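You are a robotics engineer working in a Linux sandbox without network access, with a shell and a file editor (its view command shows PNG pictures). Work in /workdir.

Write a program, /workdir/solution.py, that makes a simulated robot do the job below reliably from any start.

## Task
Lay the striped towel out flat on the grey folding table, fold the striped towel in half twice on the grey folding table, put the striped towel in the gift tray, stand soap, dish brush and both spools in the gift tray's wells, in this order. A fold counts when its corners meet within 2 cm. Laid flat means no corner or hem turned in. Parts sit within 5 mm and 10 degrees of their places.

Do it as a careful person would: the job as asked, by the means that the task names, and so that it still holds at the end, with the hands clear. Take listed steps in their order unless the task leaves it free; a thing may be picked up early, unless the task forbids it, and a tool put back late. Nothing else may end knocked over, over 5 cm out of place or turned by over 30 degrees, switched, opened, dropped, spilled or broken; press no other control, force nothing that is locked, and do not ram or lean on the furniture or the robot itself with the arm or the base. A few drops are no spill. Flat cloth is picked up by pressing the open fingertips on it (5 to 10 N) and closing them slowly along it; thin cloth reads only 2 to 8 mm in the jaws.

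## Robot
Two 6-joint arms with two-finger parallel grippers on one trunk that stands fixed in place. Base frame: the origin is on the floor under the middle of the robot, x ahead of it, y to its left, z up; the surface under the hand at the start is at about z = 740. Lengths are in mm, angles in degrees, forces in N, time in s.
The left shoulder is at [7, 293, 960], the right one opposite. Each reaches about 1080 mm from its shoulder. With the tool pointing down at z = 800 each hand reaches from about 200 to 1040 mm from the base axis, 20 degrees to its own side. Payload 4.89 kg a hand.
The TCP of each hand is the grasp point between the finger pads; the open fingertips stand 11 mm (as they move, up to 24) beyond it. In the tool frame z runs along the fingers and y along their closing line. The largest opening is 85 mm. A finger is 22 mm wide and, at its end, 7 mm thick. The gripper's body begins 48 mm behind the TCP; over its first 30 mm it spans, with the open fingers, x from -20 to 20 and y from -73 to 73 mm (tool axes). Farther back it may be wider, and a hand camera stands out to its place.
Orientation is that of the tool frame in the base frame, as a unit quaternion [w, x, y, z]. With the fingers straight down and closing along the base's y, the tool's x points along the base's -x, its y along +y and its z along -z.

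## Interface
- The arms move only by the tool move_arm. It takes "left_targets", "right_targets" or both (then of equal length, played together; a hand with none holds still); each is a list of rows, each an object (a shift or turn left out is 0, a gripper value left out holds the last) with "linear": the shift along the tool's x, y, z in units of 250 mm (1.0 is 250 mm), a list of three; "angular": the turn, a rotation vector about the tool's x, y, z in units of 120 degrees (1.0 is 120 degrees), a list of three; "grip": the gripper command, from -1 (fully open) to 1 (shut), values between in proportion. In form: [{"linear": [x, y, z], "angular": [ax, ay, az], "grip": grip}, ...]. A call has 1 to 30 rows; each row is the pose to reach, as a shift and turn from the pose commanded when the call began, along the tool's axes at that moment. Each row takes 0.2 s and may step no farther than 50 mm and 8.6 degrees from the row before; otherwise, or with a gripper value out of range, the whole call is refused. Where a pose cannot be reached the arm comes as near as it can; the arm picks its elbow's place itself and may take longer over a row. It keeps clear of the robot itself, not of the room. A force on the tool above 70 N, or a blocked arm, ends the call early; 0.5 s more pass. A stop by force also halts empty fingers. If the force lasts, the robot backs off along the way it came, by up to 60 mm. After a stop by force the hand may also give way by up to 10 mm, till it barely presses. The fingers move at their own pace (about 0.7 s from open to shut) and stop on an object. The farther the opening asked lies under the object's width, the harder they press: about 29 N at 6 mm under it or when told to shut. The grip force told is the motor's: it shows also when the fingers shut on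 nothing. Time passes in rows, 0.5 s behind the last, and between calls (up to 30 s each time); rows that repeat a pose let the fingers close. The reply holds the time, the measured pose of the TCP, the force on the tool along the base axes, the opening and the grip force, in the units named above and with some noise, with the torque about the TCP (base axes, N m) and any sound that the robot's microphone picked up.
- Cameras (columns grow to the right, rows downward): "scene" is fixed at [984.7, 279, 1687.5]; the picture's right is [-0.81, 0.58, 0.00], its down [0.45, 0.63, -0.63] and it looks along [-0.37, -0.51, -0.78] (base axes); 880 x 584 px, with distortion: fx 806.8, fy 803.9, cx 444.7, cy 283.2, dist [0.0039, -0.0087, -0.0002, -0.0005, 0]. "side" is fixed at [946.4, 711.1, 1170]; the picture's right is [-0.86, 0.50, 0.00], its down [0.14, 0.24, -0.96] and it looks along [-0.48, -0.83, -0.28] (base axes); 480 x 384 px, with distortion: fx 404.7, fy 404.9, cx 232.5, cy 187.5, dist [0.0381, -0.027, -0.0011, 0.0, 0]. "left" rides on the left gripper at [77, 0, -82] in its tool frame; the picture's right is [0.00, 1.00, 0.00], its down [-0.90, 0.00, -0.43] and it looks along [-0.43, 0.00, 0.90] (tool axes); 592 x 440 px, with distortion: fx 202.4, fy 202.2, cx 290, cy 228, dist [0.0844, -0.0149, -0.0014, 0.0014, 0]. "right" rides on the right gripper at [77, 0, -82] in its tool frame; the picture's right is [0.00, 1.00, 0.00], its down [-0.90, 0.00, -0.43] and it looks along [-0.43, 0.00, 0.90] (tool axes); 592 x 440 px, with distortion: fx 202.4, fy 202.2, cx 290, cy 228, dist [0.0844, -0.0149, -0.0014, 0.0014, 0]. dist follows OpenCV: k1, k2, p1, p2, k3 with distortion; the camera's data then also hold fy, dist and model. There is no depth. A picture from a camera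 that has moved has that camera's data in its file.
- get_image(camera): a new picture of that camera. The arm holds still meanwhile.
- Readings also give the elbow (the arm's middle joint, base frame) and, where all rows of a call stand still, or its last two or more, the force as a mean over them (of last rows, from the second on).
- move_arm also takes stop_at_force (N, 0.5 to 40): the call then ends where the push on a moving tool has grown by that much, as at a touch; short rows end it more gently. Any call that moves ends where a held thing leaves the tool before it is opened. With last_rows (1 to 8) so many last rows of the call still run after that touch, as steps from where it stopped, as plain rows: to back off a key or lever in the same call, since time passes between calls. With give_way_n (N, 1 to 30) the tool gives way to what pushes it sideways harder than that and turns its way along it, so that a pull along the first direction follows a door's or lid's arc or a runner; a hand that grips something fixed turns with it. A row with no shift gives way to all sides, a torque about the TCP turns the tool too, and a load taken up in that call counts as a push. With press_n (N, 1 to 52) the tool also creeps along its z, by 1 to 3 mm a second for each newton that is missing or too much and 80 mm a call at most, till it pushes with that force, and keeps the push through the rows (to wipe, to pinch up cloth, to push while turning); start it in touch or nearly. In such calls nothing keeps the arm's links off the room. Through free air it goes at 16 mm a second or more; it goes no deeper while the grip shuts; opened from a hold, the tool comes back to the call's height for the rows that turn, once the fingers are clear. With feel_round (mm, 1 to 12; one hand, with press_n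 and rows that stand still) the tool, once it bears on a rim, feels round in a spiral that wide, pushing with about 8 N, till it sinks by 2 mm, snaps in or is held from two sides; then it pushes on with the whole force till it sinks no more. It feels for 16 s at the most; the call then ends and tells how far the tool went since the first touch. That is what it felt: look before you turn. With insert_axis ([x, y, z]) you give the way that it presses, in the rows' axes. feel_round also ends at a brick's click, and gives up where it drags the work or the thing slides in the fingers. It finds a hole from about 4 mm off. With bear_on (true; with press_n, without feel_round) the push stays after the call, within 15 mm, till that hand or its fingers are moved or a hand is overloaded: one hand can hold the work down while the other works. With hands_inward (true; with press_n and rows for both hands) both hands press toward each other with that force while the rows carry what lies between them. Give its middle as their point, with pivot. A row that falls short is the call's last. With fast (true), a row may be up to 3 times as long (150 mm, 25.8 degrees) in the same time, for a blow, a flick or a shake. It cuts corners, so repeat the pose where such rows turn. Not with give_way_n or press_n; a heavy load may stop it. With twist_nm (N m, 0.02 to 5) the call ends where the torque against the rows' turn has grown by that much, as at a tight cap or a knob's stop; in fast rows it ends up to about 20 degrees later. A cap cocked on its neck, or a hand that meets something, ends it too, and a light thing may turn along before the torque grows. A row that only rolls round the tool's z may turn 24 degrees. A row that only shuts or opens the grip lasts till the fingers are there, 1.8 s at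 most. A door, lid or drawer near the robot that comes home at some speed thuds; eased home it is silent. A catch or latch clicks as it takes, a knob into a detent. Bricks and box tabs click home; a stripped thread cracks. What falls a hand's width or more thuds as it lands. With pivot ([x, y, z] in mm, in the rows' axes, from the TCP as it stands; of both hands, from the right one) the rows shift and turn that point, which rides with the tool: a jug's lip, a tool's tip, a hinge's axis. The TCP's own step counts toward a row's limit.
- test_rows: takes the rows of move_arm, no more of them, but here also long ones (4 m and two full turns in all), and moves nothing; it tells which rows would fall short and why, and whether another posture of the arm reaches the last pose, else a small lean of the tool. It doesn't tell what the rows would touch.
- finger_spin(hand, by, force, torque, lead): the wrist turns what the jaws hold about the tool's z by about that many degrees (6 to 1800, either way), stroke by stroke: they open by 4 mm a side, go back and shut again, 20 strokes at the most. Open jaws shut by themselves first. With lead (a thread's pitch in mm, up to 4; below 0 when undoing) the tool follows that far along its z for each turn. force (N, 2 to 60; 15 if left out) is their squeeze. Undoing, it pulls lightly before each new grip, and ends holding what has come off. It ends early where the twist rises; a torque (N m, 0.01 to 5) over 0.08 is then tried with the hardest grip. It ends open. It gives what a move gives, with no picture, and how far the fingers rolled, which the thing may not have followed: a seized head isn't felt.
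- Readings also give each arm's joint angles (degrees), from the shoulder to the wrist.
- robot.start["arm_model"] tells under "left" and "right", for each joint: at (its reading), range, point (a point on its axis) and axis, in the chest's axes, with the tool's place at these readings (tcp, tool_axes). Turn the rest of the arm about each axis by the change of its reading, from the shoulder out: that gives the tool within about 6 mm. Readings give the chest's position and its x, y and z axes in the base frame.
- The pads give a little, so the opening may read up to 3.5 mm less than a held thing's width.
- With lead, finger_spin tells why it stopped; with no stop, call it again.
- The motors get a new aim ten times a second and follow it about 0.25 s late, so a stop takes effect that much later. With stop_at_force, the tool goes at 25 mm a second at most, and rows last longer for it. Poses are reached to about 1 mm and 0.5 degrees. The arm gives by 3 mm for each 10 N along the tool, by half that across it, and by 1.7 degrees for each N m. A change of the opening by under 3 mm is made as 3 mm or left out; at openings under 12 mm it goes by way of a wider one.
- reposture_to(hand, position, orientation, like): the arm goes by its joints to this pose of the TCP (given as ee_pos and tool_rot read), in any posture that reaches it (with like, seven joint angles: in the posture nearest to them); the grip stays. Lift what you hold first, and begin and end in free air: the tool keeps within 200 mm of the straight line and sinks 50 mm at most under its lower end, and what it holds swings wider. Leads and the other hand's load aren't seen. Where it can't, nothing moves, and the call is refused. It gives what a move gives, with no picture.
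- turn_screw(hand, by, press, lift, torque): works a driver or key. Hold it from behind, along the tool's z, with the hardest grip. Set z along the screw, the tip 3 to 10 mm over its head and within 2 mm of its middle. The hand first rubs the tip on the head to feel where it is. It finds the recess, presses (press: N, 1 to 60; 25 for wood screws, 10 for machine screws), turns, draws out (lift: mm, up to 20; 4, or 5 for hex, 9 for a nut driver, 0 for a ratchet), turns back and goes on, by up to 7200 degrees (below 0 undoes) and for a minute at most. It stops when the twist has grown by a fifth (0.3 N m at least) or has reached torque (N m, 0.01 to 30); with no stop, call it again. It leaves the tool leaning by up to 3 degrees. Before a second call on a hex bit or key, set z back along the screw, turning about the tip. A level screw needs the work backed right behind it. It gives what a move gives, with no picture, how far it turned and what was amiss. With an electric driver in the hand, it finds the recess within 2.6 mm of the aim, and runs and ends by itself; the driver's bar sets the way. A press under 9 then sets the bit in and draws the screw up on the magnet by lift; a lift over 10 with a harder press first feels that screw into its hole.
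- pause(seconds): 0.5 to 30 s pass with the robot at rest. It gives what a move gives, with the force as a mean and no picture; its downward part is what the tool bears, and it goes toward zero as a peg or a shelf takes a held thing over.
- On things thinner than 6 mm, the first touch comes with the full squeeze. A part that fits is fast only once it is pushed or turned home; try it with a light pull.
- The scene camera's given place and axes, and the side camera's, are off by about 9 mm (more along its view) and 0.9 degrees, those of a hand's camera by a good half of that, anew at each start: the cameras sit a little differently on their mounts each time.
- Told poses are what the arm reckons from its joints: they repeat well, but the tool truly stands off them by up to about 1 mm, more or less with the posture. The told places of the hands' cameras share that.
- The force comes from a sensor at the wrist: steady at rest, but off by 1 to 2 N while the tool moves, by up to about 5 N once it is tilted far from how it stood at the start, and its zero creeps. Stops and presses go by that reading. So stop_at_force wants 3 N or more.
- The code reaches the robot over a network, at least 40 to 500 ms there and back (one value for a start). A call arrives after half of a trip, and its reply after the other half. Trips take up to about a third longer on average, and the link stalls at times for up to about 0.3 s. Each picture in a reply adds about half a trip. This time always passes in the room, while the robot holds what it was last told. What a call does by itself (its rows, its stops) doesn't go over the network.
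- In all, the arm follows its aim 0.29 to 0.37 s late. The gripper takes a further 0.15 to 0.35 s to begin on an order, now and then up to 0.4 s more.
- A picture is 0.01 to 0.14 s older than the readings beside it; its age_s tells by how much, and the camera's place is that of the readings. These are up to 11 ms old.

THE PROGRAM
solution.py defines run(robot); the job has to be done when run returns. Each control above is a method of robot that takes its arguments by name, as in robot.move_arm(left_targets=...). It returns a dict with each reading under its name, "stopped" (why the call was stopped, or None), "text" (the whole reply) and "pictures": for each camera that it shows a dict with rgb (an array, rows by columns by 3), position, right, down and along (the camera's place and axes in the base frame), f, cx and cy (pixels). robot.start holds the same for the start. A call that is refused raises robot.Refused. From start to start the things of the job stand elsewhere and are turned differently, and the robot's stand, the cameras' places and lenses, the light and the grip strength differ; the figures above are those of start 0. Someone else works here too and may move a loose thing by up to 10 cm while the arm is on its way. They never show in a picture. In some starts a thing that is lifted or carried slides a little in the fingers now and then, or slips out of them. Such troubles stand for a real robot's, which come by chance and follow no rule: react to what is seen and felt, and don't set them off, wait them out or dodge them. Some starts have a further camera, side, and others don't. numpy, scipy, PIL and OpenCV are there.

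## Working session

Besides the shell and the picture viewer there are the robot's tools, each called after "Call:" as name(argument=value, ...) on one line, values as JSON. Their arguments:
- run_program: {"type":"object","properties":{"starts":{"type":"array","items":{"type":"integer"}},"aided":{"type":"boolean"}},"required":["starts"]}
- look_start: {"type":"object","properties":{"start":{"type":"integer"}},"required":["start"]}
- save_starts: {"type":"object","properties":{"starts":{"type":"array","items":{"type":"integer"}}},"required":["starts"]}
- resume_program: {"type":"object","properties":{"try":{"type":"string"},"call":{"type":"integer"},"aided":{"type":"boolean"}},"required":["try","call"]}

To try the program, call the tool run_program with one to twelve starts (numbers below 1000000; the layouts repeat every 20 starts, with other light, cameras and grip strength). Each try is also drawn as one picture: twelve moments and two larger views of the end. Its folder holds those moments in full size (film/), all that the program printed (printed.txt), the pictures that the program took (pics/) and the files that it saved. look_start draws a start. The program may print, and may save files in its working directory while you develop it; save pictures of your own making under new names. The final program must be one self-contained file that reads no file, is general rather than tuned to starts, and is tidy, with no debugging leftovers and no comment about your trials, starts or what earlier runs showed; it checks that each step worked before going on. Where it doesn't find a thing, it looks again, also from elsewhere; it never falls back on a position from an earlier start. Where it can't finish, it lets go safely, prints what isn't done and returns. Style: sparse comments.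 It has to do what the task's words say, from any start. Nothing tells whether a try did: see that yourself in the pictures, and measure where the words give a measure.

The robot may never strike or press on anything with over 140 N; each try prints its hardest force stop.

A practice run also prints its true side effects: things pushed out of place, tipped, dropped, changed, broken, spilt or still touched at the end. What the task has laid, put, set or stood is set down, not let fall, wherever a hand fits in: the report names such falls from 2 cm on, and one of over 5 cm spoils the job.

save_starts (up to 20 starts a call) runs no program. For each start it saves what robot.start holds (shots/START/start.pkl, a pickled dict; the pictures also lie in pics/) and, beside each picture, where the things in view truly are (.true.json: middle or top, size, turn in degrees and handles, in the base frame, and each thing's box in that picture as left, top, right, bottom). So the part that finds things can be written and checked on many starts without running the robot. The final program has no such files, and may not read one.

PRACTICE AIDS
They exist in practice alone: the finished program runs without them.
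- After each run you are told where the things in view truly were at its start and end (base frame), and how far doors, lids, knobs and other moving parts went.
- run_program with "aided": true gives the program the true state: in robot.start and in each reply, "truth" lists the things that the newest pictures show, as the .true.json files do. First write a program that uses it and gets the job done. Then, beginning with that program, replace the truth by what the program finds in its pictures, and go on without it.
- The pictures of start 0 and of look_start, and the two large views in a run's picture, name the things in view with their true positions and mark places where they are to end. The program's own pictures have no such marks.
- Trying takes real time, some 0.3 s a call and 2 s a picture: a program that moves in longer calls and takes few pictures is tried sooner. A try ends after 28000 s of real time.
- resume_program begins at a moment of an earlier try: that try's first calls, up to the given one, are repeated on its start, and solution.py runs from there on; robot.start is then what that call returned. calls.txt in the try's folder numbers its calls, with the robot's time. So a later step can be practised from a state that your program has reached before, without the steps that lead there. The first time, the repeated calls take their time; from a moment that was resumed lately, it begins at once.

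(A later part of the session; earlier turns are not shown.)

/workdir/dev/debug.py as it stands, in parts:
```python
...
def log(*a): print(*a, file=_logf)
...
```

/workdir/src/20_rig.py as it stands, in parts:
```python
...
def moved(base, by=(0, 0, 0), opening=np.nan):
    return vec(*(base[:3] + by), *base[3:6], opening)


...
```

View /tmp/a.png

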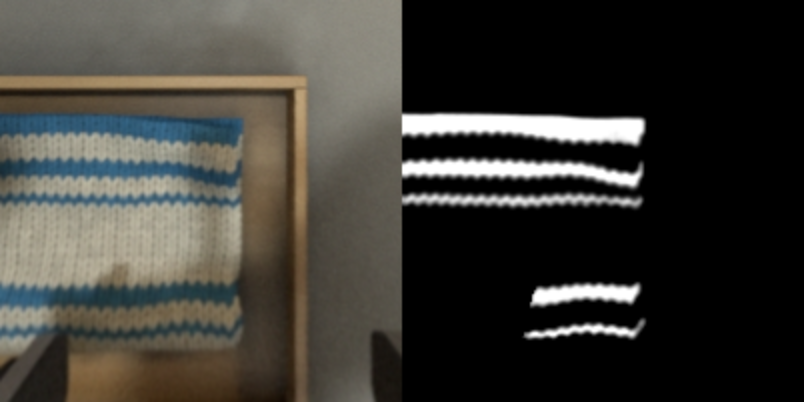

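Call:
run_program(starts=[80,81,82,83,84,85,86,87,88,89,90,91], aided=true)

```text
start 80: the program ran to its end; ended at 1012 s after 517 calls; force stops 0; side effects: none; picture: runs/072_start80/film.png
truly, at the start (base frame, mm): striped towel middle [558.0, -14.0, 760.0], its own corners [[542.0, 93.0, 741.0], [626.0, -5.0, 741.0], [462.0, -39.0, 741.0], [627.0, 32.0, 744.0]], 19% lying open; grey folding table top [688.0, 53.0, 740.0], turned -90.0 degrees; gift tray top [508.0, -312.0, 745.0], turned -90.0 degrees; round soap middle [530.0, -500.0, 757.0], turned -119.0 degrees; dish brush middle [845.0, -483.0, 771.0], turned 74.0 degrees; yarn spool middle [667.0, -540.0, 765.0], turned -45.0 degrees; yarn spool middle [865.0, -356.0, 765.0], turned -21.0 degrees; gift tray middle [542.0, -312.0, 752.0], turned -90.0 degrees
truly, at the end (base frame, mm): striped towel middle [483.0, 161.0, 745.0], its own corners [[443.0, -58.0, 741.0], [448.0, 219.0, 755.0], [569.0, 327.0, 741.0], [496.0, 175.0, 743.0]], 44% lying open; grey folding table top [688.0, 53.0, 740.0], turned -90.0 degrees; gift tray top [508.0, -312.0, 745.0], turned -90.0 degrees; round soap middle [530.0, -500.0, 757.0], turned -119.0 degrees; dish brush middle [845.0, -483.0, 771.0], turned 74.0 degrees; yarn spool middle [667.0, -540.0, 765.0], turned -45.0 degrees; yarn spool middle [865.0, -356.0, 765.0], turned -21.0 degrees; folded baby jumper middle [523.0, 605.0, 802.0], turned -90.0 degrees; folded baby jumper middle [524.0, 601.0, 777.0], turned -89.0 degrees; gift tray middle [542.0, -312.0, 752.0], turned -90.0 degrees; folded baby jumper middle [528.0, 605.0, 752.0], turned -91.0 degrees; yellow baby jumper middle [878.0, 429.0, 765.0], its own corners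 (two of the hem, then the upper outer ends) [[836.0, 500.0, 742.0], [943.0, 319.0, 745.0], [929.0, 458.0, 744.0], [920.0, 457.0, 741.0]], the middle of its top edge [915.0, 486.0, 755.0], 21% lying open
Setback: the towel's corners do not meet.
no 276
time cap
real 2210

start 81: the program ran to its end; ended at 1022 s after 599 calls; force stops 0; side effects: none; picture: runs/072_start81/film.png
truly, at the start (base frame, mm): striped towel middle [583.0, 37.0, 765.0], its own corners [[544.0, 165.0, 741.0], [637.0, 73.0, 741.0], [491.0, -15.0, 760.0], [664.0, 56.0, 741.0]], 21% lying open; grey folding table top [738.0, 103.0, 740.0], turned -90.0 degrees; gift tray top [558.0, -262.0, 745.0], turned -90.0 degrees; round soap middle [782.0, -385.0, 757.0], turned -3.0 degrees; dish brush middle [697.0, -489.0, 771.0], turned 167.0 degrees; yarn spool middle [509.0, -518.0, 765.0], turned 41.0 degrees; yarn spool middle [568.0, -480.0, 765.0], turned 11.0 degrees; gift tray middle [592.0, -262.0, 752.0], turned -90.0 degrees
truly, at the end (base frame, mm): striped towel middle [494.0, 148.0, 745.0], its own corners [[434.0, -42.0, 746.0], [627.0, 220.0, 741.0], [459.0, 389.0, 741.0], [556.0, 38.0, 749.0]], 56% lying open; grey folding table top [738.0, 103.0, 740.0], turned -90.0 degrees; gift tray top [558.0, -262.0, 745.0], turned -90.0 degrees; round soap middle [782.0, -385.0, 757.0], turned -3.0 degrees; dish brush middle [697.0, -489.0, 771.0], turned 167.0 degrees; yarn spool middle [509.0, -518.0, 765.0], turned 41.0 degrees; yarn spool middle [568.0, -480.0, 765.0], turned 11.0 degrees; gift tray middle [592.0, -262.0, 752.0], turned -90.0 degrees; folded baby jumper middle [574.0, 655.0, 802.0], turned -90.0 degrees; folded baby jumper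 middle [574.0, 651.0, 777.0], turned -89.0 degrees
Setback: the towel's corners do not meet.
no 388
time cap
real 2180

start 82: the program ran to its end; ended at 822 s after 457 calls; force stops 0; side effects: none; picture: runs/072_start82/film.png
truly, at the start (base frame, mm): striped towel middle [537.0, 15.0, 762.0], its own corners [[460.0, 127.0, 741.0], [566.0, 61.0, 741.0], [478.0, -38.0, 756.0], [626.0, 54.0, 742.0]], 22% lying open; grey folding table top [688.0, 53.0, 740.0], turned -90.0 degrees; gift tray top [508.0, -312.0, 745.0], turned -90.0 degrees; round soap middle [749.0, -568.0, 757.0], turned 105.0 degrees; dish brush middle [601.0, -586.0, 771.0], turned -84.0 degrees; yarn spool middle [527.0, -500.0, 765.0], turned -33.0 degrees; yarn spool middle [894.0, -323.0, 765.0], turned -30.0 degrees; gift tray middle [542.0, -312.0, 752.0], turned -90.0 degrees
truly, at the end (base frame, mm): striped towel middle [511.0, 74.0, 746.0], its own corners [[447.0, 170.0, 743.0], [450.0, 169.0, 742.0], [503.0, 144.0, 772.0], [442.0, 162.0, 751.0]], 25% lying open; grey folding table top [688.0, 53.0, 740.0], turned -90.0 degrees; gift tray top [508.0, -312.0, 745.0], turned -90.0 degrees; round soap middle [749.0, -568.0, 757.0], turned 105.0 degrees; dish brush middle [601.0, -586.0, 771.0], turned -84.0 degrees; yarn spool middle [527.0, -500.0, 765.0], turned -33.0 degrees; yarn spool middle [894.0, -323.0, 765.0], turned -30.0 degrees; folded baby jumper middle [523.0, 605.0, 802.0], turned -90.0 degrees; gift tray middle [542.0, -312.0, 752.0], turned -90.0 degrees
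truly, parts that move: right window handle turns from 0 (shut) to 90 (open) degrees: 0 at the start, 0 to 0 on the way, 0 at the end
Setback: the towel's corners do not meet.
no 338
817 fold2  18.7 true xy 64 3d 68 top 32
Setback: the towel's corners do not meet.
no 822
real 1795

start 83: the program ran to its end; ended at 893 s after 429 calls; force stops 0; side effects: none; picture: runs/072_start83/film.png
truly, at the start (base frame, mm): striped towel middle [665.0, 1.0, 764.0], its own corners [[622.0, 120.0, 741.0], [712.0, 42.0, 741.0], [582.0, -105.0, 763.0], [713.0, 42.0, 743.0]], 25% lying open; grey folding table top [788.0, 103.0, 740.0], turned -90.0 degrees; gift tray top [608.0, -262.0, 745.0], turned -90.0 degrees; round soap middle [809.0, -458.0, 757.0], turned 72.0 degrees; dish brush middle [586.0, -489.0, 771.0], turned -163.0 degrees; yarn spool middle [506.0, -483.0, 765.0], turned -162.0 degrees; yarn spool middle [728.0, -487.0, 765.0], turned -148.0 degrees; gift tray middle [642.0, -262.0, 752.0], turned -90.0 degrees
truly, at the end (base frame, mm): striped towel middle [576.0, 141.0, 745.0], its own corners [[514.0, 234.0, 744.0], [522.0, 240.0, 741.0], [524.0, 243.0, 753.0], [540.0, 239.0, 756.0]], 26% lying open; grey folding table top [788.0, 103.0, 740.0], turned -90.0 degrees; gift tray top [608.0, -262.0, 745.0], turned -90.0 degrees; round soap middle [809.0, -458.0, 757.0], turned 72.0 degrees; dish brush middle [586.0, -489.0, 771.0], turned -163.0 degrees; yarn spool middle [506.0, -483.0, 765.0], turned -162.0 degrees; yarn spool middle [728.0, -487.0, 765.0], turned -148.0 degrees; gift tray middle [642.0, -262.0, 752.0], turned -90.0 degrees
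Setback: the towel cannot be folded where it lies.
no 409
888 fold2  35.5 true xy 26 3d 29 top 18
Setback: the towel's corners do not meet.
no 893
real 1959

start 84: the program ran to its end; ended at 991 s after 461 calls; force stops 0; side effects: none; picture: runs/072_start84/film.png
truly, at the start (base frame, mm): striped towel middle [488.0, 21.0, 760.0], its own corners [[451.0, 143.0, 741.0], [535.0, 72.0, 741.0], [397.0, -31.0, 762.0], [589.0, 65.0, 741.0]], 27% lying open; grey folding table top [688.0, 103.0, 740.0], turned -90.0 degrees; gift tray top [508.0, -262.0, 745.0], turned -90.0 degrees; round soap middle [761.0, -429.0, 757.0], turned 94.0 degrees; dish brush middle [665.0, -501.0, 771.0], turned 72.0 degrees; yarn spool middle [390.0, -474.0, 765.0], turned 177.0 degrees; yarn spool middle [509.0, -494.0, 765.0], turned 98.0 degrees; gift tray middle [542.0, -262.0, 752.0], turned -90.0 degrees
truly, at the end (base frame, mm): striped towel middle [618.0, 135.0, 744.0], its own corners [[746.0, 231.0, 741.0], [749.0, 228.0, 741.0], [483.0, 229.0, 743.0], [483.0, 217.0, 743.0]], 49% lying open; grey folding table top [688.0, 103.0, 740.0], turned -90.0 degrees; gift tray top [508.0, -262.0, 745.0], turned -90.0 degrees; round soap middle [761.0, -429.0, 757.0], turned 94.0 degrees; dish brush middle [665.0, -501.0, 771.0], turned 72.0 degrees; yarn spool middle [390.0, -474.0, 765.0], turned 177.0 degrees; yarn spool middle [509.0, -494.0, 765.0], turned 98.0 degrees; gift tray middle [542.0, -262.0, 752.0], turned -90.0 degrees
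truly, parts that move: right window handle turns from 0 (shut) to 90 (open) degrees: 0 at the start, 0 to 0 on the way, 0 at the end
Setback: a move ended early (stopped in row 4 (left hand): the held thing left the tool; the commanded pose is now the measured one).
no 740
Setback: the towel's corners do not meet.
no 990
real 1911

start 85: the program ran to its end; ended at 811 s after 429 calls; force stops 0; side effects: none; picture: runs/072_start85/film.png
truly, at the start (base frame, mm): striped towel middle [613.0, 53.0, 764.0], its own corners [[554.0, 149.0, 741.0], [664.0, 82.0, 741.0], [523.0, -2.0, 741.0], [615.0, 146.0, 763.0]], 19% lying open; grey folding table top [738.0, 103.0, 740.0], turned -90.0 degrees; gift tray top [558.0, -262.0, 745.0], turned -90.0 degrees; round soap middle [822.0, -436.0, 757.0], turned 140.0 degrees; dish brush middle [583.0, -441.0, 771.0], turned -10.0 degrees; yarn spool middle [517.0, -545.0, 765.0], turned -147.0 degrees; yarn spool middle [750.0, -428.0, 765.0], turned -102.0 degrees; gift tray middle [592.0, -262.0, 752.0], turned -90.0 degrees
truly, at the end (base frame, mm): striped towel middle [625.0, 128.0, 745.0], its own corners [[762.0, 207.0, 741.0], [757.0, 216.0, 745.0], [493.0, 225.0, 744.0], [499.0, 223.0, 741.0]], 48% lying open; grey folding table top [738.0, 103.0, 740.0], turned -90.0 degrees; gift tray top [558.0, -262.0, 745.0], turned -90.0 degrees; round soap middle [822.0, -436.0, 757.0], turned 140.0 degrees; dish brush middle [583.0, -441.0, 771.0], turned -10.0 degrees; yarn spool middle [517.0, -545.0, 765.0], turned -147.0 degrees; yarn spool middle [750.0, -428.0, 765.0], turned -102.0 degrees; gift tray middle [592.0, -262.0, 752.0], turned -90.0 degrees
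Setback: a move ended early (stopped in row 4 (left hand): the held thing left the tool; the commanded pose is now the measured one).
no 315
Setback: the towel's corners do not meet.
no 533
Setback: a move ended early (stopped in row 4 (left hand): the held thing left the tool; the commanded pose is now the measured one).
no 811
real 1631

start 86: the program ran to its end; ended at 931 s after 486 calls; force stops 0; side effects: none; picture: runs/072_start86/film.png
truly, at the start (base frame, mm): striped towel middle [473.0, 77.0, 766.0], its own corners [[435.0, 194.0, 741.0], [527.0, 121.0, 741.0], [378.0, -21.0, 753.0], [488.0, 140.0, 786.0]], 21% lying open; grey folding table top [688.0, 103.0, 740.0], turned -90.0 degrees; gift tray top [508.0, -262.0, 745.0], turned -90.0 degrees; round soap middle [685.0, -524.0, 757.0], turned 175.0 degrees; dish brush middle [557.0, -495.0, 771.0], turned 165.0 degrees; yarn spool middle [425.0, -516.0, 765.0], turned 87.0 degrees; yarn spool middle [372.0, -435.0, 765.0], turned -117.0 degrees; gift tray middle [542.0, -262.0, 752.0], turned -90.0 degrees
truly, at the end (base frame, mm): striped towel middle [622.0, 136.0, 744.0], its own corners [[487.0, 214.0, 742.0], [492.0, 231.0, 741.0], [754.0, 234.0, 744.0], [750.0, 230.0, 741.0]], 52% lying open; grey folding table top [688.0, 103.0, 740.0], turned -90.0 degrees; gift tray top [508.0, -262.0, 745.0], turned -90.0 degrees; round soap middle [685.0, -524.0, 757.0], turned 175.0 degrees; dish brush middle [557.0, -495.0, 771.0], turned 165.0 degrees; yarn spool middle [425.0, -516.0, 765.0], turned 87.0 degrees; yarn spool middle [372.0, -435.0, 765.0], turned -117.0 degrees; gift tray middle [542.0, -262.0, 752.0], turned -90.0 degrees; folded baby jumper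 middle [523.0, 655.0, 802.0], turned -90.0 degrees
Setback: the towel's corners do not meet.
no 931
real 1988

start 87: the program ran to its end; ended at 774 s after 429 calls; force stops 0; side effects: none; picture: runs/072_start87/film.png
truly, at the start (base frame, mm): striped towel middle [447.0, 17.0, 761.0], its own corners [[352.0, 93.0, 741.0], [469.0, 75.0, 741.0], [401.0, -38.0, 755.0], [473.0, 103.0, 742.0]], 24% lying open; grey folding table top [638.0, 53.0, 740.0], turned -90.0 degrees; gift tray top [458.0, -312.0, 745.0], turned -90.0 degrees; round soap middle [598.0, -587.0, 757.0], turned -42.0 degrees; dish brush middle [496.0, -564.0, 771.0], turned 122.0 degrees; yarn spool middle [387.0, -500.0, 765.0], turned -5.0 degrees; yarn spool middle [768.0, -408.0, 765.0], turned 103.0 degrees; gift tray middle [492.0, -312.0, 752.0], turned -90.0 degrees
truly, at the end (base frame, mm): striped towel middle [571.0, 87.0, 744.0], its own corners [[438.0, 184.0, 744.0], [441.0, 179.0, 741.0], [703.0, 177.0, 744.0], [700.0, 180.0, 754.0]], 51% lying open; grey folding table top [638.0, 53.0, 740.0], turned -90.0 degrees; gift tray top [458.0, -312.0, 745.0], turned -90.0 degrees; round soap middle [598.0, -587.0, 757.0], turned -42.0 degrees; dish brush middle [496.0, -564.0, 771.0], turned 122.0 degrees; yarn spool middle [387.0, -500.0, 765.0], turned -5.0 degrees; yarn spool middle [768.0, -408.0, 765.0], turned 103.0 degrees; gift tray middle [492.0, -312.0, 752.0], turned -90.0 degrees
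Setback: the towel's corners do not meet.
no 255
Setback: the towel's corners do not meet.
no 511
Setback: the towel's corners do not meet.
no 774
real 1674

start 88: the program ran to its end; ended at 870 s after 468 calls; force stops 0; side effects: none; picture: runs/072_start88/film.png
truly, at the start (base frame, mm): striped towel middle [596.0, 103.0, 760.0], its own corners [[502.0, 186.0, 741.0], [617.0, 165.0, 741.0], [560.0, 25.0, 741.0], [629.0, 169.0, 742.0]], 25% lying open; grey folding table top [738.0, 103.0, 740.0], turned -90.0 degrees; gift tray top [558.0, -262.0, 745.0], turned -90.0 degrees; round soap middle [700.0, -461.0, 757.0], turned 89.0 degrees; dish brush middle [625.0, -487.0, 771.0], turned 24.0 degrees; yarn spool middle [537.0, -507.0, 765.0], turned 150.0 degrees; yarn spool middle [459.0, -421.0, 765.0], turned 4.0 degrees; gift tray middle [592.0, -262.0, 752.0], turned -90.0 degrees
truly, at the end (base frame, mm): striped towel middle [571.0, 132.0, 745.0], its own corners [[634.0, 185.0, 750.0], [513.0, 230.0, 751.0], [510.0, 237.0, 742.0], [513.0, 234.0, 741.0]], 26% lying open; grey folding table top [738.0, 103.0, 740.0], turned -90.0 degrees; gift tray top [558.0, -262.0, 745.0], turned -90.0 degrees; round soap middle [700.0, -461.0, 757.0], turned 89.0 degrees; dish brush middle [625.0, -487.0, 771.0], turned 24.0 degrees; yarn spool middle [537.0, -507.0, 765.0], turned 150.0 degrees; yarn spool middle [459.0, -421.0, 765.0], turned 4.0 degrees; gift tray middle [592.0, -262.0, 752.0], turned -90.0 degrees
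Setback: a move ended early (stopped in row 4 (left hand): the held thing left the tool; the commanded pose is now the measured one).
no 227
Setback: the towel's corners do not meet.
no 457
Setback: the towel's corners do not meet.
no 870
real 1806

start 89: the program ran to its end; ended at 887 s after 512 calls; force stops 0; side effects: none; picture: runs/072_start89/film.png
truly, at the start (base frame, mm): striped towel middle [579.0, -21.0, 762.0], its own corners [[502.0, 84.0, 741.0], [603.0, 45.0, 741.0], [506.0, -117.0, 747.0], [662.0, 24.0, 741.0]], 23% lying open; grey folding table top [738.0, 103.0, 740.0], turned -90.0 degrees; gift tray top [558.0, -262.0, 745.0], turned -90.0 degrees; round soap middle [860.0, -472.0, 757.0], turned 157.0 degrees; dish brush middle [774.0, -472.0, 771.0], turned 66.0 degrees; yarn spool middle [621.0, -457.0, 765.0], turned -164.0 degrees; yarn spool middle [425.0, -507.0, 765.0], turned -87.0 degrees; gift tray middle [592.0, -262.0, 752.0], turned -90.0 degrees
truly, at the end (base frame, mm): striped towel middle [617.0, 137.0, 743.0], its own corners [[484.0, 233.0, 744.0], [492.0, 228.0, 744.0], [753.0, 230.0, 741.0], [744.0, 224.0, 757.0]], 51% lying open; grey folding table top [738.0, 103.0, 740.0], turned -90.0 degrees; gift tray top [558.0, -262.0, 745.0], turned -90.0 degrees; round soap middle [860.0, -472.0, 757.0], turned 157.0 degrees; dish brush middle [774.0, -472.0, 771.0], turned 66.0 degrees; yarn spool middle [621.0, -457.0, 765.0], turned -164.0 degrees; yarn spool middle [425.0, -507.0, 765.0], turned -87.0 degrees; gift tray middle [592.0, -262.0, 752.0], turned -90.0 degrees; folded baby jumper middle [574.0, 655.0, 802.0], turned -90.0 degrees
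Setback: the towel's corners do not meet.
no 229
Setback: the towel's corners do not meet.
no 887
real 2015

start 90: the program ran to its end; ended at 814 s after 438 calls; force stops 0; side effects: none; picture: runs/072_start90/film.png
truly, at the start (base frame, mm): striped towel middle [679.0, 23.0, 763.0], its own corners [[588.0, 102.0, 741.0], [705.0, 80.0, 741.0], [634.0, -40.0, 750.0], [679.0, 106.0, 749.0]], 24% lying open; grey folding table top [788.0, 103.0, 740.0], turned -90.0 degrees; gift tray top [608.0, -262.0, 745.0], turned -90.0 degrees; round soap middle [721.0, -454.0, 757.0], turned -1.0 degrees; dish brush middle [634.0, -450.0, 771.0], turned 141.0 degrees; yarn spool middle [476.0, -424.0, 765.0], turned 78.0 degrees; yarn spool middle [817.0, -415.0, 765.0], turned 93.0 degrees; gift tray middle [642.0, -262.0, 752.0], turned -90.0 degrees
truly, at the end (base frame, mm): striped towel middle [641.0, 126.0, 744.0], its own corners [[775.0, 207.0, 746.0], [770.0, 200.0, 749.0], [510.0, 220.0, 747.0], [511.0, 219.0, 745.0]], 46% lying open; grey folding table top [788.0, 103.0, 740.0], turned -90.0 degrees; gift tray top [608.0, -262.0, 745.0], turned -90.0 degrees; round soap middle [721.0, -454.0, 757.0], turned -1.0 degrees; dish brush middle [634.0, -450.0, 771.0], turned 141.0 degrees; yarn spool middle [476.0, -424.0, 765.0], turned 78.0 degrees; yarn spool middle [817.0, -415.0, 765.0], turned 93.0 degrees; gift tray middle [642.0, -262.0, 752.0], turned -90.0 degrees
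Setback: the towel's corners do not meet.
no 231
577 fold2  15.9 true xy 19 3d 21 top 21
Setback: the towel's corners do not meet.
no 582
Setback: a move ended early (stopped in row 4 (left hand): the held thing left the tool; the commanded pose is now the measured one).
no 814
real 1698

start 91: the program ran to its end; ended at 1167 s after 620 calls; force stops 0; side effects: none; picture: runs/072_start91/film.png
truly, at the start (base frame, mm): striped towel middle [518.0, 6.0, 762.0], its own corners [[488.0, 132.0, 741.0], [568.0, 45.0, 741.0], [446.0, -28.0, 750.0], [547.0, 80.0, 774.0]], 25% lying open; grey folding table top [688.0, 103.0, 740.0], turned -90.0 degrees; gift tray top [508.0, -262.0, 745.0], turned -90.0 degrees; round soap middle [736.0, -474.0, 757.0], turned -164.0 degrees; dish brush middle [518.0, -532.0, 771.0], turned -169.0 degrees; yarn spool middle [383.0, -456.0, 765.0], turned 178.0 degrees; yarn spool middle [502.0, -453.0, 765.0], turned -135.0 degrees; gift tray middle [542.0, -262.0, 752.0], turned -90.0 degrees
truly, at the end (base frame, mm): striped towel middle [558.0, 141.0, 745.0], its own corners [[502.0, 238.0, 743.0], [514.0, 219.0, 741.0], [531.0, 238.0, 765.0], [503.0, 241.0, 758.0]], 26% lying open; grey folding table top [688.0, 103.0, 740.0], turned -90.0 degrees; gift tray top [508.0, -262.0, 745.0], turned -90.0 degrees; round soap middle [736.0, -474.0, 757.0], turned -164.0 degrees; dish brush middle [518.0, -532.0, 771.0], turned -169.0 degrees; yarn spool middle [383.0, -456.0, 765.0], turned 178.0 degrees; yarn spool middle [502.0, -453.0, 765.0], turned -135.0 degrees; gift tray middle [542.0, -262.0, 752.0], turned -90.0 degrees; folded baby jumper middle [523.0, 655.0, 802.0], turned -90.0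 degrees; folded baby jumper middle [524.0, 651.0, 777.0], turned -89.0 degrees
499 fold2  9.6  true xy 13 3d 15 top 21
537 bay d depth 7 s true xy 17 3d 21 top 29
OK 537
1162 fold2  7.2  true xy 29 3d 36 top 25
Setback: the towel's corners do not meet.
no 1167
real 2333
```

```bash
cd /workdir; cat > dev/f1.py <<'EOF'
import re,sys,glob,numpy as np
for d in sorted(glob.glob('/workdir/runs/%s_*'%sys.argv[1])):
    L=open(d+'/log.txt').read().split('\n'); out=[]
    for i,l in enumerate(L):
        m=re.match(r'TOWEL (\d+)s (.*?) (\[\[\d+, -?\d+, \d+\].*?\]\]) open',l)
        if not m: continue
        t,tag,C=int(m[1]),m[2],np.array(eval(m[3]))
        if tag.startswith('fold1'):
            o=np.argsort(C[:,0]); n,f=[sorted(p,key=lambda i:-C[i,2]) for p in (o[:2],o[2:])]
            sc=[x.split()[2] for x in L[i-18:i] if 'MARK' in x]
            print(d[-2:],t,re.sub(r'\.0|\s+',lambda m:'' if m[0]=='.0' else ' ',tag[6:]),'sc',*sc,'TRUE near',(C[n[1]]-C[n[0]]).tolist(),'far',(C[f[1]]-C[f[0]]).tolist())
        elif tag.startswith(('touch','pinched','again','flight','loose')): print('      ',t,re.sub(r'np.float64|array','',tag)[:60],end=';' if not tag.startswith('loose') else '\n')
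        elif tag.startswith(('fold2','setback','bay')): print('\n   >',t,tag[:100])
EOF
python3 dev/f1.py 072 | sed 's/  */ /g' | grep -v '^$' | cut -c1-260
```

```text
80 269 size [194.6 265.5] excess [4. 6.] under [[4, 25], [6, -25]] sc 0.97 0.97 0.63 0.98 TRUE near [3, -2, -1] far [4, -2, -1]
 > 269 setback the towel's corners do not meet
81 383 size [196. 270.] excess [ 5. 28.] under [[5, 37], [28, -37]] sc 0.98 0.95 0.98 0.97 TRUE near [-1, -5, -13] far [1, 14, -2]
 > 383 setback the towel's corners do not meet
82 332 size [196. 264.9] excess [-1. 23.] under [[-1, 33], [23, -33]] sc 0.96 0.92 0.98 0.98 TRUE near [-5, -5, -11] far [-5, -14, -1]
 > 332 setback the towel's corners do not meet
82 696 size [195.1 265. ] excess [7. 0.] under [[7, 2], [0, -2]] sc 0.96 0.98 0.94 0.98 TRUE near [4, -2, -1] far [4, -3, -1]
 704 touch [0.0, 0.0] [1.54, 0.21]; 708 touch [6.0, 0.0] [-0.82, -0.08]; 712 touch [4.5, 0.0] [-0.9, -1.41]; 717 touch [3.75, 0.0] [-1.14, 0.9]; 720 pinched [0.0, 3.6]; 742 touch [0.0, 0.0] [-0.39, 0.23]; 744 pinched [2.0, 4.4]; 747 flight [1.5, 4.4]; 772 loos
 785 touch [0.0] [0.61]; 789 pinched [1.5]; 791 flight [1.5]; 817 loose []
 > 817 fold2 [[0.0, 0.0], [1.0, -6.0], [-15.0, -11.0], [-10.0, -7.0], [-7.0, 0.0]] spread 18.7 size [193.8 
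 > 817 setback the towel's corners do not meet
83 322 size [195.8 268.4] excess [8. 7.] under [[8, -1], [7, 1]] sc 0.98 0.97 0.98 0.98 TRUE near [-6, -1, -1] far [-6, -2, -1]
 331 touch [0.0, 0.0] [5.87, -0.65]; 336 touch [6.0, 0.0] [2.02, -0.71]; 341 touch [9.0, 0.0] [4.13, -0.25]; 346 touch [10.5, 0.0] [-0.9, 0.2]; 347 pinched [0.0, 4.3]; 370 touch [0.0, 0.0] [0.85, 1.42]; 375 touch [6.0, 0.0] [-2.6, 0.49]; 380 touch [4.5, 0.0] [
 > 402 setback the towel cannot be folded where it lies
83 786 size [196. 265.3] excess [5. 4.] under [[5, -4], [4, 4]] sc 0.95 0.94 0.96 0.97 TRUE near [3, 4, 0] far [-2, -4, -1]
 795 touch [0.0, 0.0] [0.74, -0.0]; 796 pinched [1.9, 4.0]; 800 flight [1.9, 3.1]; 826 loose [(([674.5, 140.4]), (0.93))]
 841 touch [0.0] [2.56]; 847 touch [6.0] [-1.2]; 852 touch [4.5] [0.12]; 859 pinched [1.9]; 862 flight [1.9]; 888 loose []
 > 888 fold2 [[0.0, 0.0], [-3.0, -4.0], [-8.0, 0.0], [-5.0, -35.0], [-11.0, -2.0]] spread 35.5 size [197. 1
 > 888 setback the towel's corners do not meet
84 527 size [194.7 268.6] excess [ 1. -1.] under [[1, -2], [-1, 2]] sc 0.97 0.94 0.97 0.98 TRUE near [-3, -8, -3] far [3, -6, 0]
 536 touch [0.0, 0.0] [1.28, 1.22]; 542 touch [6.0, 0.0] [-1.68, 0.33]; 548 touch [4.5, 0.0] [-1.24, 0.09]; 553 touch [3.75, 0.0] [-0.54, -0.38]; 556 pinched [1.2, 3.5]; 559 flight [0.0, 3.5]; 591 loose [(([657.3, 134.1]), (0.91))]
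 607 touch [0.0] [0.82]; 613 touch [6.0] [-1.23]; 619 touch [4.5] [-1.03]; 624 touch [3.75] [-0.94]; 632 pinched [0.0]; 656 touch [0.0] [1.92]; 662 touch [6.0] [-0.58]; 665 pinched [2.0]; 668 flight [2.0]; 699 loose [(([640.3, 153.9]), (0.9))]
 716 touch [0.0] [0.92]; 722 touch [6.0] [-0.05]; 729 pinched [6.5];
 > 731 setback a move ended early (stopped in row 4 (left hand): the held thing left the tool; the commande
84 983 size [193.1 266.9] excess [-15. -3.] under [[-15, 4], [-3, -4]] sc 0.96 0.77 0.98 0.96 TRUE near [0, 12, 0] far [3, -3, 0]
 > 983 setback the towel's corners do not meet
85 296 size [195.4 265.6] excess [6. 3.] under [[6, 4], [3, -4]] sc 0.97 0.97 0.98 0.98 TRUE near [3, -1, -1] far [1, -5, -4]
 305 touch [0.0, 0.0] [-0.03, 0.07]; 307 pinched [8.4, 4.4];
 > 308 setback a move ended early (stopped in row 4 (left hand): the held thing left the tool; the commande
85 526 size [196.7 270. ] excess [9. 2.] under [[9, 15], [2, -15]] sc 0.97 0.96 0.98 0.98 TRUE near [8, -2, 0] far [12, -5, -7]
 > 526 setback the towel's corners do not meet
85 763 size [196. 269.] excess [4. 3.] under [[4, 9], [3, -9]] sc 0.97 0.93 0.98 0.97 TRUE near [7, -3, -3] far [5, -12, -4]
 771 touch [0.0, 0.0] [2.04, 0.03]; 776 touch [6.0, 0.0] [-0.24, -0.77]; 778 pinched [0.8, 5.5]; 800 touch [0.0, 0.0] [-0.68, -0.15]; 803 pinched [8.7, 4.8];
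 > 804 setback a move ended early (stopped in row 4 (left hand): the held thing left the tool; the commande
86 925 size [194.4 265. ] excess [-8. 16.] under [[-8, 40], [16, -40]] sc 0.93 0.95 0.77 0.98 TRUE near [5, 17, -1] far [-4, -4, -3]
 > 925 setback the towel's corners do not meet
87 250 size [197.7 267.5] excess [ 3. 27.] under [[3, 40], [27, -40]] sc 0.98 0.97 0.98 0.97 TRUE near [2, 0, -10] far [3, -6, -5]
 > 250 setback the towel's corners do not meet
87 505 size [195. 268.1] excess [ 7. 24.] under [[7, 38], [24, -38]] sc 0.95 0.96 0.98 0.97 TRUE near [1, -1, -1] far [3, -5, -9]
 > 505 setback the towel's corners do not meet
87 768 size [196. 268.] excess [ 7. 26.] under [[7, 38], [26, -38]] sc 0.97 0.95 0.98 0.98 TRUE near [3, -5, -3] far [3, -3, -10]
 > 768 setback the towel's corners do not meet
88 210 size [195. 266.] excess [9. 4.] under [[9, 7], [4, -7]] sc 0.97 0.97 0.98 0.97 TRUE near [3, 0, -1] far [5, -1, -4]
 218 touch [0.0, 0.0] [0.07, -0.43]; 219 pinched [8.0, 5.6];
 > 221 setback a move ended early (stopped in row 4 (left hand): the held thing left the tool; the commande
88 452 size [196.7 267.2] excess [ 8. 27.] under [[8, 37], [27, -37]] sc 0.98 0.97 0.98 0.97 TRUE near [4, -2, 0] far [1, -2, -6]
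 > 452 setback the towel's corners do not meet
88 718 size [195.9 265.8] excess [8. 3.] under [[8, 7], [3, -7]] sc 0.98 0.97 0.97 0.97 TRUE near [4, -2, 0] far [2, -4, -5]
 725 touch [0.0, 0.0] [-0.21, -0.64]; 728 pinched [8.0, 3.8]; 730 flight [1.8, 3.8]; 756 loose [(([656.7, 143.3]), (0.91))]
 770 touch [0.0] [1.01]; 774 touch [6.0] [0.62]; 778 pinched [0.0]; 798 touch [0.0] [0.16]; 801 pinched [0.0]; 821 touch [0.0] [-0.38]; 824 pinched [0.0]; 842 touch [0.0] [2.22]; 847 touch [6.0] [-1.25]; 852 touch [4.5] [0.73]; 854 pinched [0.0];
 > 865 setback the towel's corners do not meet
89 224 size [194. 264.8] excess [ 4. 24.] under [[4, 36], [24, -36]] sc 0.98 0.97 0.97 0.96 TRUE near [0, -1, -1] far [2, -4, -10]
 > 224 setback the towel's corners do not meet
89 881 size [193.7 263.1] excess [ 1. 24.] under [[1, 36], [24, -36]] sc 0.98 0.96 0.97 0.98 TRUE near [8, -5, 0] far [9, 6, -16]
 > 881 setback the towel's corners do not meet
90 224 size [195. 265.3] excess [ 4. 26.] under [[4, 39], [26, -39]] sc 0.97 0.97 0.98 0.97 TRUE near [0, -2, -10] far [4, -3, -6]
 > 224 setback the towel's corners do not meet
90 489 size [194.8 265. ] excess [5. 3.] under [[5, -2], [3, 2]] sc 0.97 0.98 0.98 0.98 TRUE near [-3, -2, -1] far [1, 0, -5]
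 498 touch [0.0, 0.0] [0.13, 0.51]; 500 pinched [2.4, 3.6]; 502 flight [2.4, 3.6]; 529 loose [(([674.5, 148.4]), (0.95))]
 542 touch [0.0] [1.54]; 547 touch [6.0] [-0.41]; 550 pinched [1.9]; 552 flight [1.9]; 577 loose []
 > 577 fold2 [[0.0, 0.0], [-2.0, -4.0], [-13.0, -2.0], [2.0, 2.0], [-7.0, 7.0]] spread 15.9 size [197.2 116
 > 577 setback the towel's corners do not meet
90 767 size [196.2 267.3] excess [6. 5.] under [[6, 5], [5, -5]] sc 0.96 0.97 0.98 0.97 TRUE near [1, -2, -3] far [2, -1, -6]
 775 touch [0.0, 0.0] [0.92, -0.78]; 779 touch [6.0, 0.0] [-0.34, 0.31]; 781 pinched [0.0, 4.3]; 803 touch [0.0, 0.0] [0.69, 2.21]; 806 pinched [8.4, 4.3];
 > 807 setback a move ended early (stopped in row 4 (left hand): the held thing left the tool; the commande
91 315 size [194.3 268. ] excess [1. 2.] under [[1, 4], [2, -4]] sc 0.96 0.98 0.97 0.97 TRUE near [5, 3, -2] far [6, -6, -5]
 324 touch [0.0, 0.0] [0.11, 0.19]; 326 pinched [6.0, 5.5]; 329 flight [2.0, 2.8]; 356 loose [(([683.8, 116.7]), (0.94))]
 369 touch [0.0] [0.86]; 374 touch [6.0] [-0.84]; 378 touch [4.5] [-1.46]; 383 touch [3.75] [-1.41]; 385 pinched [0.0]; 406 touch [0.0] [-0.85]; 410 touch [-3.0] [0.34]; 413 pinched [0.0]; 433 touch [0.0] [0.82]; 437 touch [6.0] [-1.37]; 442 touch [4.5] [-1.37
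 > 499 fold2 [[0.0, 0.0], [3.0, -0.0], [-2.0, 1.0], [1.0, 5.0], [-2.0, 8.0]] spread 9.6 size [197.8 111.2]
 > 537 bay depth 7 size [194.9 118.2] overhang [ 1.2 10. ]
91 1125 size [196. 265.] excess [2. 4.] under [[2, -2], [4, 2]] sc 0.95 0.95 0.97 0.98 TRUE near [13, -20, -1] far [-1, -3, -3]
 1133 touch [0.0, 0.0] [0.38, 0.02]; 1134 pinched [6.8, 4.8]; 1137 flight [4.0, 4.0]; 1162 loose []
 > 1162 fold2 [[0.0, 0.0], [-2.0, -2.0], [-1.0, 5.0], [-3.0, 5.0]] spread 7.2 size [198.8 116.2]
 > 1162 setback the towel's corners do not meet
```

```bash
cd /workdir && cat > dev/f2.py <<'EOF'
import re,sys,glob,numpy as np
for d in sorted(glob.glob('/workdir/runs/%s_*'%sys.argv[1])):
    L=open(d+'/log.txt').read().split('\n'); prev=None; mark=None
    for i,l in enumerate(L):
        m=re.match(r'TOWEL (\d+)s (.*?) (\[\[\d+, -?\d+, \d+\].*?\]\]) open',l)
        if 'MARK' in l: mark=l
        if not m: continue
        t,tag,C=int(m[1]),m[2],np.array(eval(m[3]))
        if tag.startswith('touch'): prev=(tag,C,L[i-1])
        if tag.startswith('pinched'):
            h=re.search(r'l p\[(.*?)\] y(-?\d+) l\[.*?\] f\[(.*?)\] w([\d.]+)',prev[2]); p=np.array(h[1].split(),float); yaw=np.radians(float(h[2])); al=np.array([np.cos(yaw),np.sin(yaw)]); inw=np.array([al[1],-al[0]])
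            lean=eval(prev[0][6:].split(']')[0]+']')[0]
            near=[k for k in np.argsort(-prev[1][:,2]) if np.linalg.norm(prev[1][k,:2]-p[:2])<50]; s=np.argmin(prev[1][:,0])
            F=np.c_[al,inw]
            print(d[-2:],t,'T' if ',' in tag else 'B',prev[0][6:].replace(' ',''),tag[8:],'z%.1f f%s w%s'%(p[2]-740-24.3,h[3].split()[-1],h[4]),'| face/inset',[(round(float((p[:2]-prev[1][k,:2])@inw+0.42*lean-11.5)),round(float((p[:2]-prev[1][k,:2])@al))) for k in near],'moved(u,v)',[((C-prev[1])[k,:2]@F).round().astype(int).tolist() for k in near],'S',(C-prev[1])[s,:2].tolist())
EOF
python3 dev/f2.py 072 | sort -k3,3 -s | cut -c1-170
```

```text
82 789 B [0.0][0.61] [1.5] z5.3 f5.7 w22.8 | face/inset [(4, 11)] moved(u,v) [[10, 10]] S [4, 0]
83 859 B [4.5][0.12] [1.9] z4.7 f1.1 w22.8 | face/inset [(1, 7)] moved(u,v) [[-1, 13]] S [1, 0]
84 632 B [3.75][-0.94] [0.0] z2.4 f6.1 w22.8 | face/inset [(2, 12), (5, 12)] moved(u,v) [[0, 11], [-1, 12]] S [0, 0]
84 665 B [6.0][-0.58] [2.0] z3.2 f7.4 w22.8 | face/inset [(3, 10), (6, 11)] moved(u,v) [[1, 8], [0, 6]] S [0, 0]
84 729 B [6.0][-0.05] [6.5] z2.1 f6.6 w23.2 | face/inset [(2, 12)] moved(u,v) [[0, 8]] S [0, 0]
88 778 B [6.0][0.62] [0.0] z2.4 f7.3 w23.1 | face/inset [(4, 10)] moved(u,v) [[1, 12]] S [0, 0]
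88 801 B [0.0][0.16] [0.0] z-0.5 f4.6 w22.8 | face/inset [(-40, 14)] moved(u,v) [[0, 0]] S [0, 0]
88 824 B [0.0][-0.38] [0.0] z-0.4 f3.2 w23.1 | face/inset [(-38, 12)] moved(u,v) [[0, 0]] S [0, 0]
88 854 B [4.5][0.73] [0.0] z0.8 f7.3 w22.8 | face/inset [(-27, 27)] moved(u,v) [[0, -13]] S [13, 1]
90 550 B [6.0][-0.41] [1.9] z1.8 f7.3 w23.2 | face/inset [(-1, 12)] moved(u,v) [[0, 6]] S [0, 0]
91 385 B [3.75][-1.41] [0.0] z1.8 f6.7 w22.8 | face/inset [(3, 16)] moved(u,v) [[0, 11]] S [0, 0]
91 413 B [-3.0][0.34] [0.0] z1.6 f6.9 w23.2 | face/inset [(5, 13)] moved(u,v) [[0, -11]] S [0, 0]
91 449 B [3.75][-1.85] [0.0] z1.7 f6.4 w22.8 | face/inset [(2, 15)] moved(u,v) [[0, 10]] S [0, 0]
91 472 B [0.0][0.08] [2.0] z0.8 f6.9 w23.5 | face/inset [(4, 12)] moved(u,v) [[1, 16]] S [0, 0]
82 720 T [3.75,0.0][-1.14,0.9] [0.0, 3.6] z3.0 f6.6 w23.1 | face/inset [(2, 12), (7, 10)] moved(u,v) [[0, 12], [-1, 13]] S [2, -10]
82 744 T [0.0,0.0][-0.39,0.23] [2.0, 4.4] z2.8 f6.9 w23.1 | face/inset [(3, 12), (7, 9)] moved(u,v) [[5, 5], [3, -2]] S [6, -3]
83 347 T [10.5,0.0][-0.9,0.2] [0.0, 4.3] z7.2 f1.1 w22.8 | face/inset [(7, 13), (1, 11)] moved(u,v) [[4, -2], [3, -3]] S [2, -6]
83 387 T [6.0,0.0][1.8,0.89] [0.0, 4.3] z4.5 f0.6 w23.2 | face/inset [(5, 12), (0, 11)] moved(u,v) [[0, 11], [1, 10]] S [1, -9]
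83 796 T [0.0,0.0][0.74,-0.0] [1.9, 4.0] z2.3 f2. w22.8 | face/inset [(1, 10), (-2, 6)] moved(u,v) [[0, 12], [6, 13]] S [8, 3]
84 556 T [3.75,0.0][-0.54,-0.38] [1.2, 3.5] z2.3 f5.5 w23.5 | face/inset [(3, 14), (5, 9)] moved(u,v) [[0, 8], [0, 8]] S [1, -5]
85 307 T [0.0,0.0][-0.03,0.07] [8.4, 4.4] z1.8 f5.6 w23.6 | face/inset [(6, 12), (7, 7)] moved(u,v) [[3, 1], [3, 1]] S [5, -1]
85 778 T [6.0,0.0][-0.24,-0.77] [0.8, 5.5] z3.6 f1.4 w22.8 | face/inset [(7, 12), (12, 0)] moved(u,v) [[0, 11], [0, 12]] S [2, -7]
85 803 T [0.0,0.0][-0.68,-0.15] [8.7, 4.8] z2.0 f3.3 w22.8 | face/inset [(13, -1), (7, 11)] moved(u,v) [[4, 3], [3, -1]] S [5, 1]
88 219 T [0.0,0.0][0.07,-0.43] [8.0, 5.6] z2.0 f7.2 w23.4 | face/inset [(6, 11), (11, 10)] moved(u,v) [[3, 0], [4, 1]] S [7, 2]
88 728 T [0.0,0.0][-0.21,-0.64] [8.0, 3.8] z1.8 f7.8 w23.1 | face/inset [(6, 12), (9, 7)] moved(u,v) [[4, 1], [4, 2]] S [4, -1]
90 500 T [0.0,0.0][0.13,0.51] [2.4, 3.6] z1.8 f9.7 w23.6 | face/inset [(3, 11), (3, 11)] moved(u,v) [[1, 14], [1, 0]] S [7, 0]
90 781 T [6.0,0.0][-0.34,0.31] [0.0, 4.3] z3.4 f6.1 w23.2 | face/inset [(6, 8), (8, 7)] moved(u,v) [[0, 13], [0, 12]] S [1, -6]
90 806 T [0.0,0.0][0.69,2.21] [8.4, 4.3] z2.2 f8.1 w23.2 | face/inset [(7, 8), (8, 6)] moved(u,v) [[2, 2], [3, 1]] S [7, -5]
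91 326 T [0.0,0.0][0.11,0.19] [6.0, 5.5] z1.9 f6.1 w23.2 | face/inset [(3, 11), (10, 5)] moved(u,v) [[4, 2], [2, 0]] S [8, -1]
91 1134 T [0.0,0.0][0.38,0.02] [6.8, 4.8] z1.7 f8.2 w22.8 | face/inset [(2, 9), (4, 12)] moved(u,v) [[6, 10], [2, 10]] S [9, 5]
```

```bash
cd /workdir && for r in $(grep -l "^mid" runs/0[45]*/printed.txt); do echo == $r; cat $r | cut -c1-120 | tail -11; done | head -70; grep -l "zig" dev/e*.py | xargs grep -h "zig" | cut -c1-200
```

```text
== runs/052_start51/printed.txt
pinched   [[26,2,0],[26,2,0],[-30,1,0],[-28,-2,-3]]  top 28 w 5.6 5.6
hanging   [[-22,2,0],[-2,2,0],[14,-7,163],[9,2,191]] xy 37 3d 193 top 250 w 3.7 5.6
laid      [[77,7,0],[87,-3,0],[-71,-6,3],[-92,1,13]] xy 179 3d 180 top 47 w 3.7 5.6
mid       [[58,7,0],[69,-3,0],[-61,-6,12],[-67,3,40]] xy 136 3d 142 top 74 w 3.7 5.6
down      [[34,7,0],[44,-3,0],[-54,-6,3],[-23,2,5]] xy 98 3d 98 top 34 w 3.7 5.6
opened    [[26,8,0],[36,0,0],[-62,-8,1],[0,0,5]] xy 99 3d 99 top 24 w 60.8 60.5
F2        [[27,8,0],[37,0,0],[-62,-8,4],[-1,0,5]] xy 99 3d 99 top 25 w 60.5 60.5
real 153
```

```bash
cd /workdir && cat > dev/f3.py <<'EOF'
import re,sys,glob,numpy as np
for d in sorted(glob.glob('/workdir/runs/%s_*'%sys.argv[1])):
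    L=open(d+'/log.txt').read().split('\n'); o=None; out=[]
    for i,l in enumerate(L):
        m=re.match(r'TOWEL (\d+)s (.*?) (\[\[\d+, -?\d+, \d+\].*?\]\]) open',l)
        if not m: continue
        t,tag,C=int(m[1]),m[2],np.array(eval(m[3]))
        if tag.startswith('fold1'):
            k=np.argsort(C[:,0]); n,f=[sorted(p,key=lambda i:-C[i,2]) for p in (k[:2],k[2:])]; o=n+f[::-1]; last=None
        if o and (tag.startswith(('turned','loose','bay d','stow down'))):
            D=(C[o]-np.r_[C[o[0],:2],740]).tolist()
            if tag.startswith('turned') or last=='turned' or not tag.startswith('loose'): print(d[-2:],t,tag[:6],str(D).replace(' ',''))
            last=tag[:6]
EOF
python3 dev/f3.py 072
```

```text
82 756 turned [[0,0,4],[3,-1,1],[153,-73,1],[1,-10,20]]
82 772 loose  [[0,0,2],[3,-1,1],[153,-73,1],[-7,-8,10]]
82 799 turned [[0,0,3],[2,-1,2],[61,-32,22],[-6,-8,11]]
82 817 loose  [[0,0,3],[3,-1,2],[56,-26,32],[-5,-8,11]]
83 808 turned [[0,0,5],[7,5,1],[153,-92,10],[16,7,19]]
83 826 loose  [[0,0,4],[7,6,1],[153,-92,10],[9,9,13]]
83 870 turned [[0,0,4],[8,6,1],[34,4,21],[11,8,15]]
83 888 loose  [[0,0,4],[8,6,1],[26,5,16],[10,9,13]]
84 570 turned [[0,0,5],[-3,-6,2],[165,-96,1],[163,-93,3]]
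84 591 loose  [[0,0,5],[-4,-6,2],[165,-96,1],[163,-93,3]]
84 678 turned [[0,0,7],[-3,-5,2],[163,-76,1],[12,6,18]]
84 699 loose  [[0,0,6],[-2,-5,2],[165,-73,1],[1,7,11]]
88 739 turned [[0,0,2],[3,-2,1],[162,-90,1],[6,-7,16]]
88 756 loose  [[0,0,2],[3,-2,1],[162,-90,1],[3,-6,11]]
90 511 turned [[0,0,2],[-4,-1,1],[158,-86,1],[5,-2,19]]
90 529 loose  [[0,0,2],[-4,-2,1],[159,-84,1],[-4,-1,12]]
90 560 turned [[0,0,2],[-4,-2,1],[12,1,18],[-4,-1,13]]
90 577 loose  [[0,0,2],[-4,-2,1],[13,6,11],[-3,-1,13]]
91 337 turned [[0,0,3],[4,3,1],[190,-115,2],[9,1,22]]
91 356 loose  [[0,0,3],[4,3,1],[190,-115,2],[5,4,11]]
91 482 turned [[0,0,2],[4,2,1],[13,9,17],[4,3,9]]
91 499 loose  [[0,0,2],[4,2,1],[8,10,10],[3,3,8]]
91 524 stow d [[0,0,7],[1,-3,6],[14,8,21],[0,2,14]]
91 537 bay de [[0,0,7],[0,-3,6],[13,8,19],[0,2,15]]
91 1145 turned [[0,0,3],[12,-20,1],[50,0,12],[12,2,29]]
91 1162 loose  [[0,0,3],[12,-19,1],[29,0,25],[1,3,18]]
```

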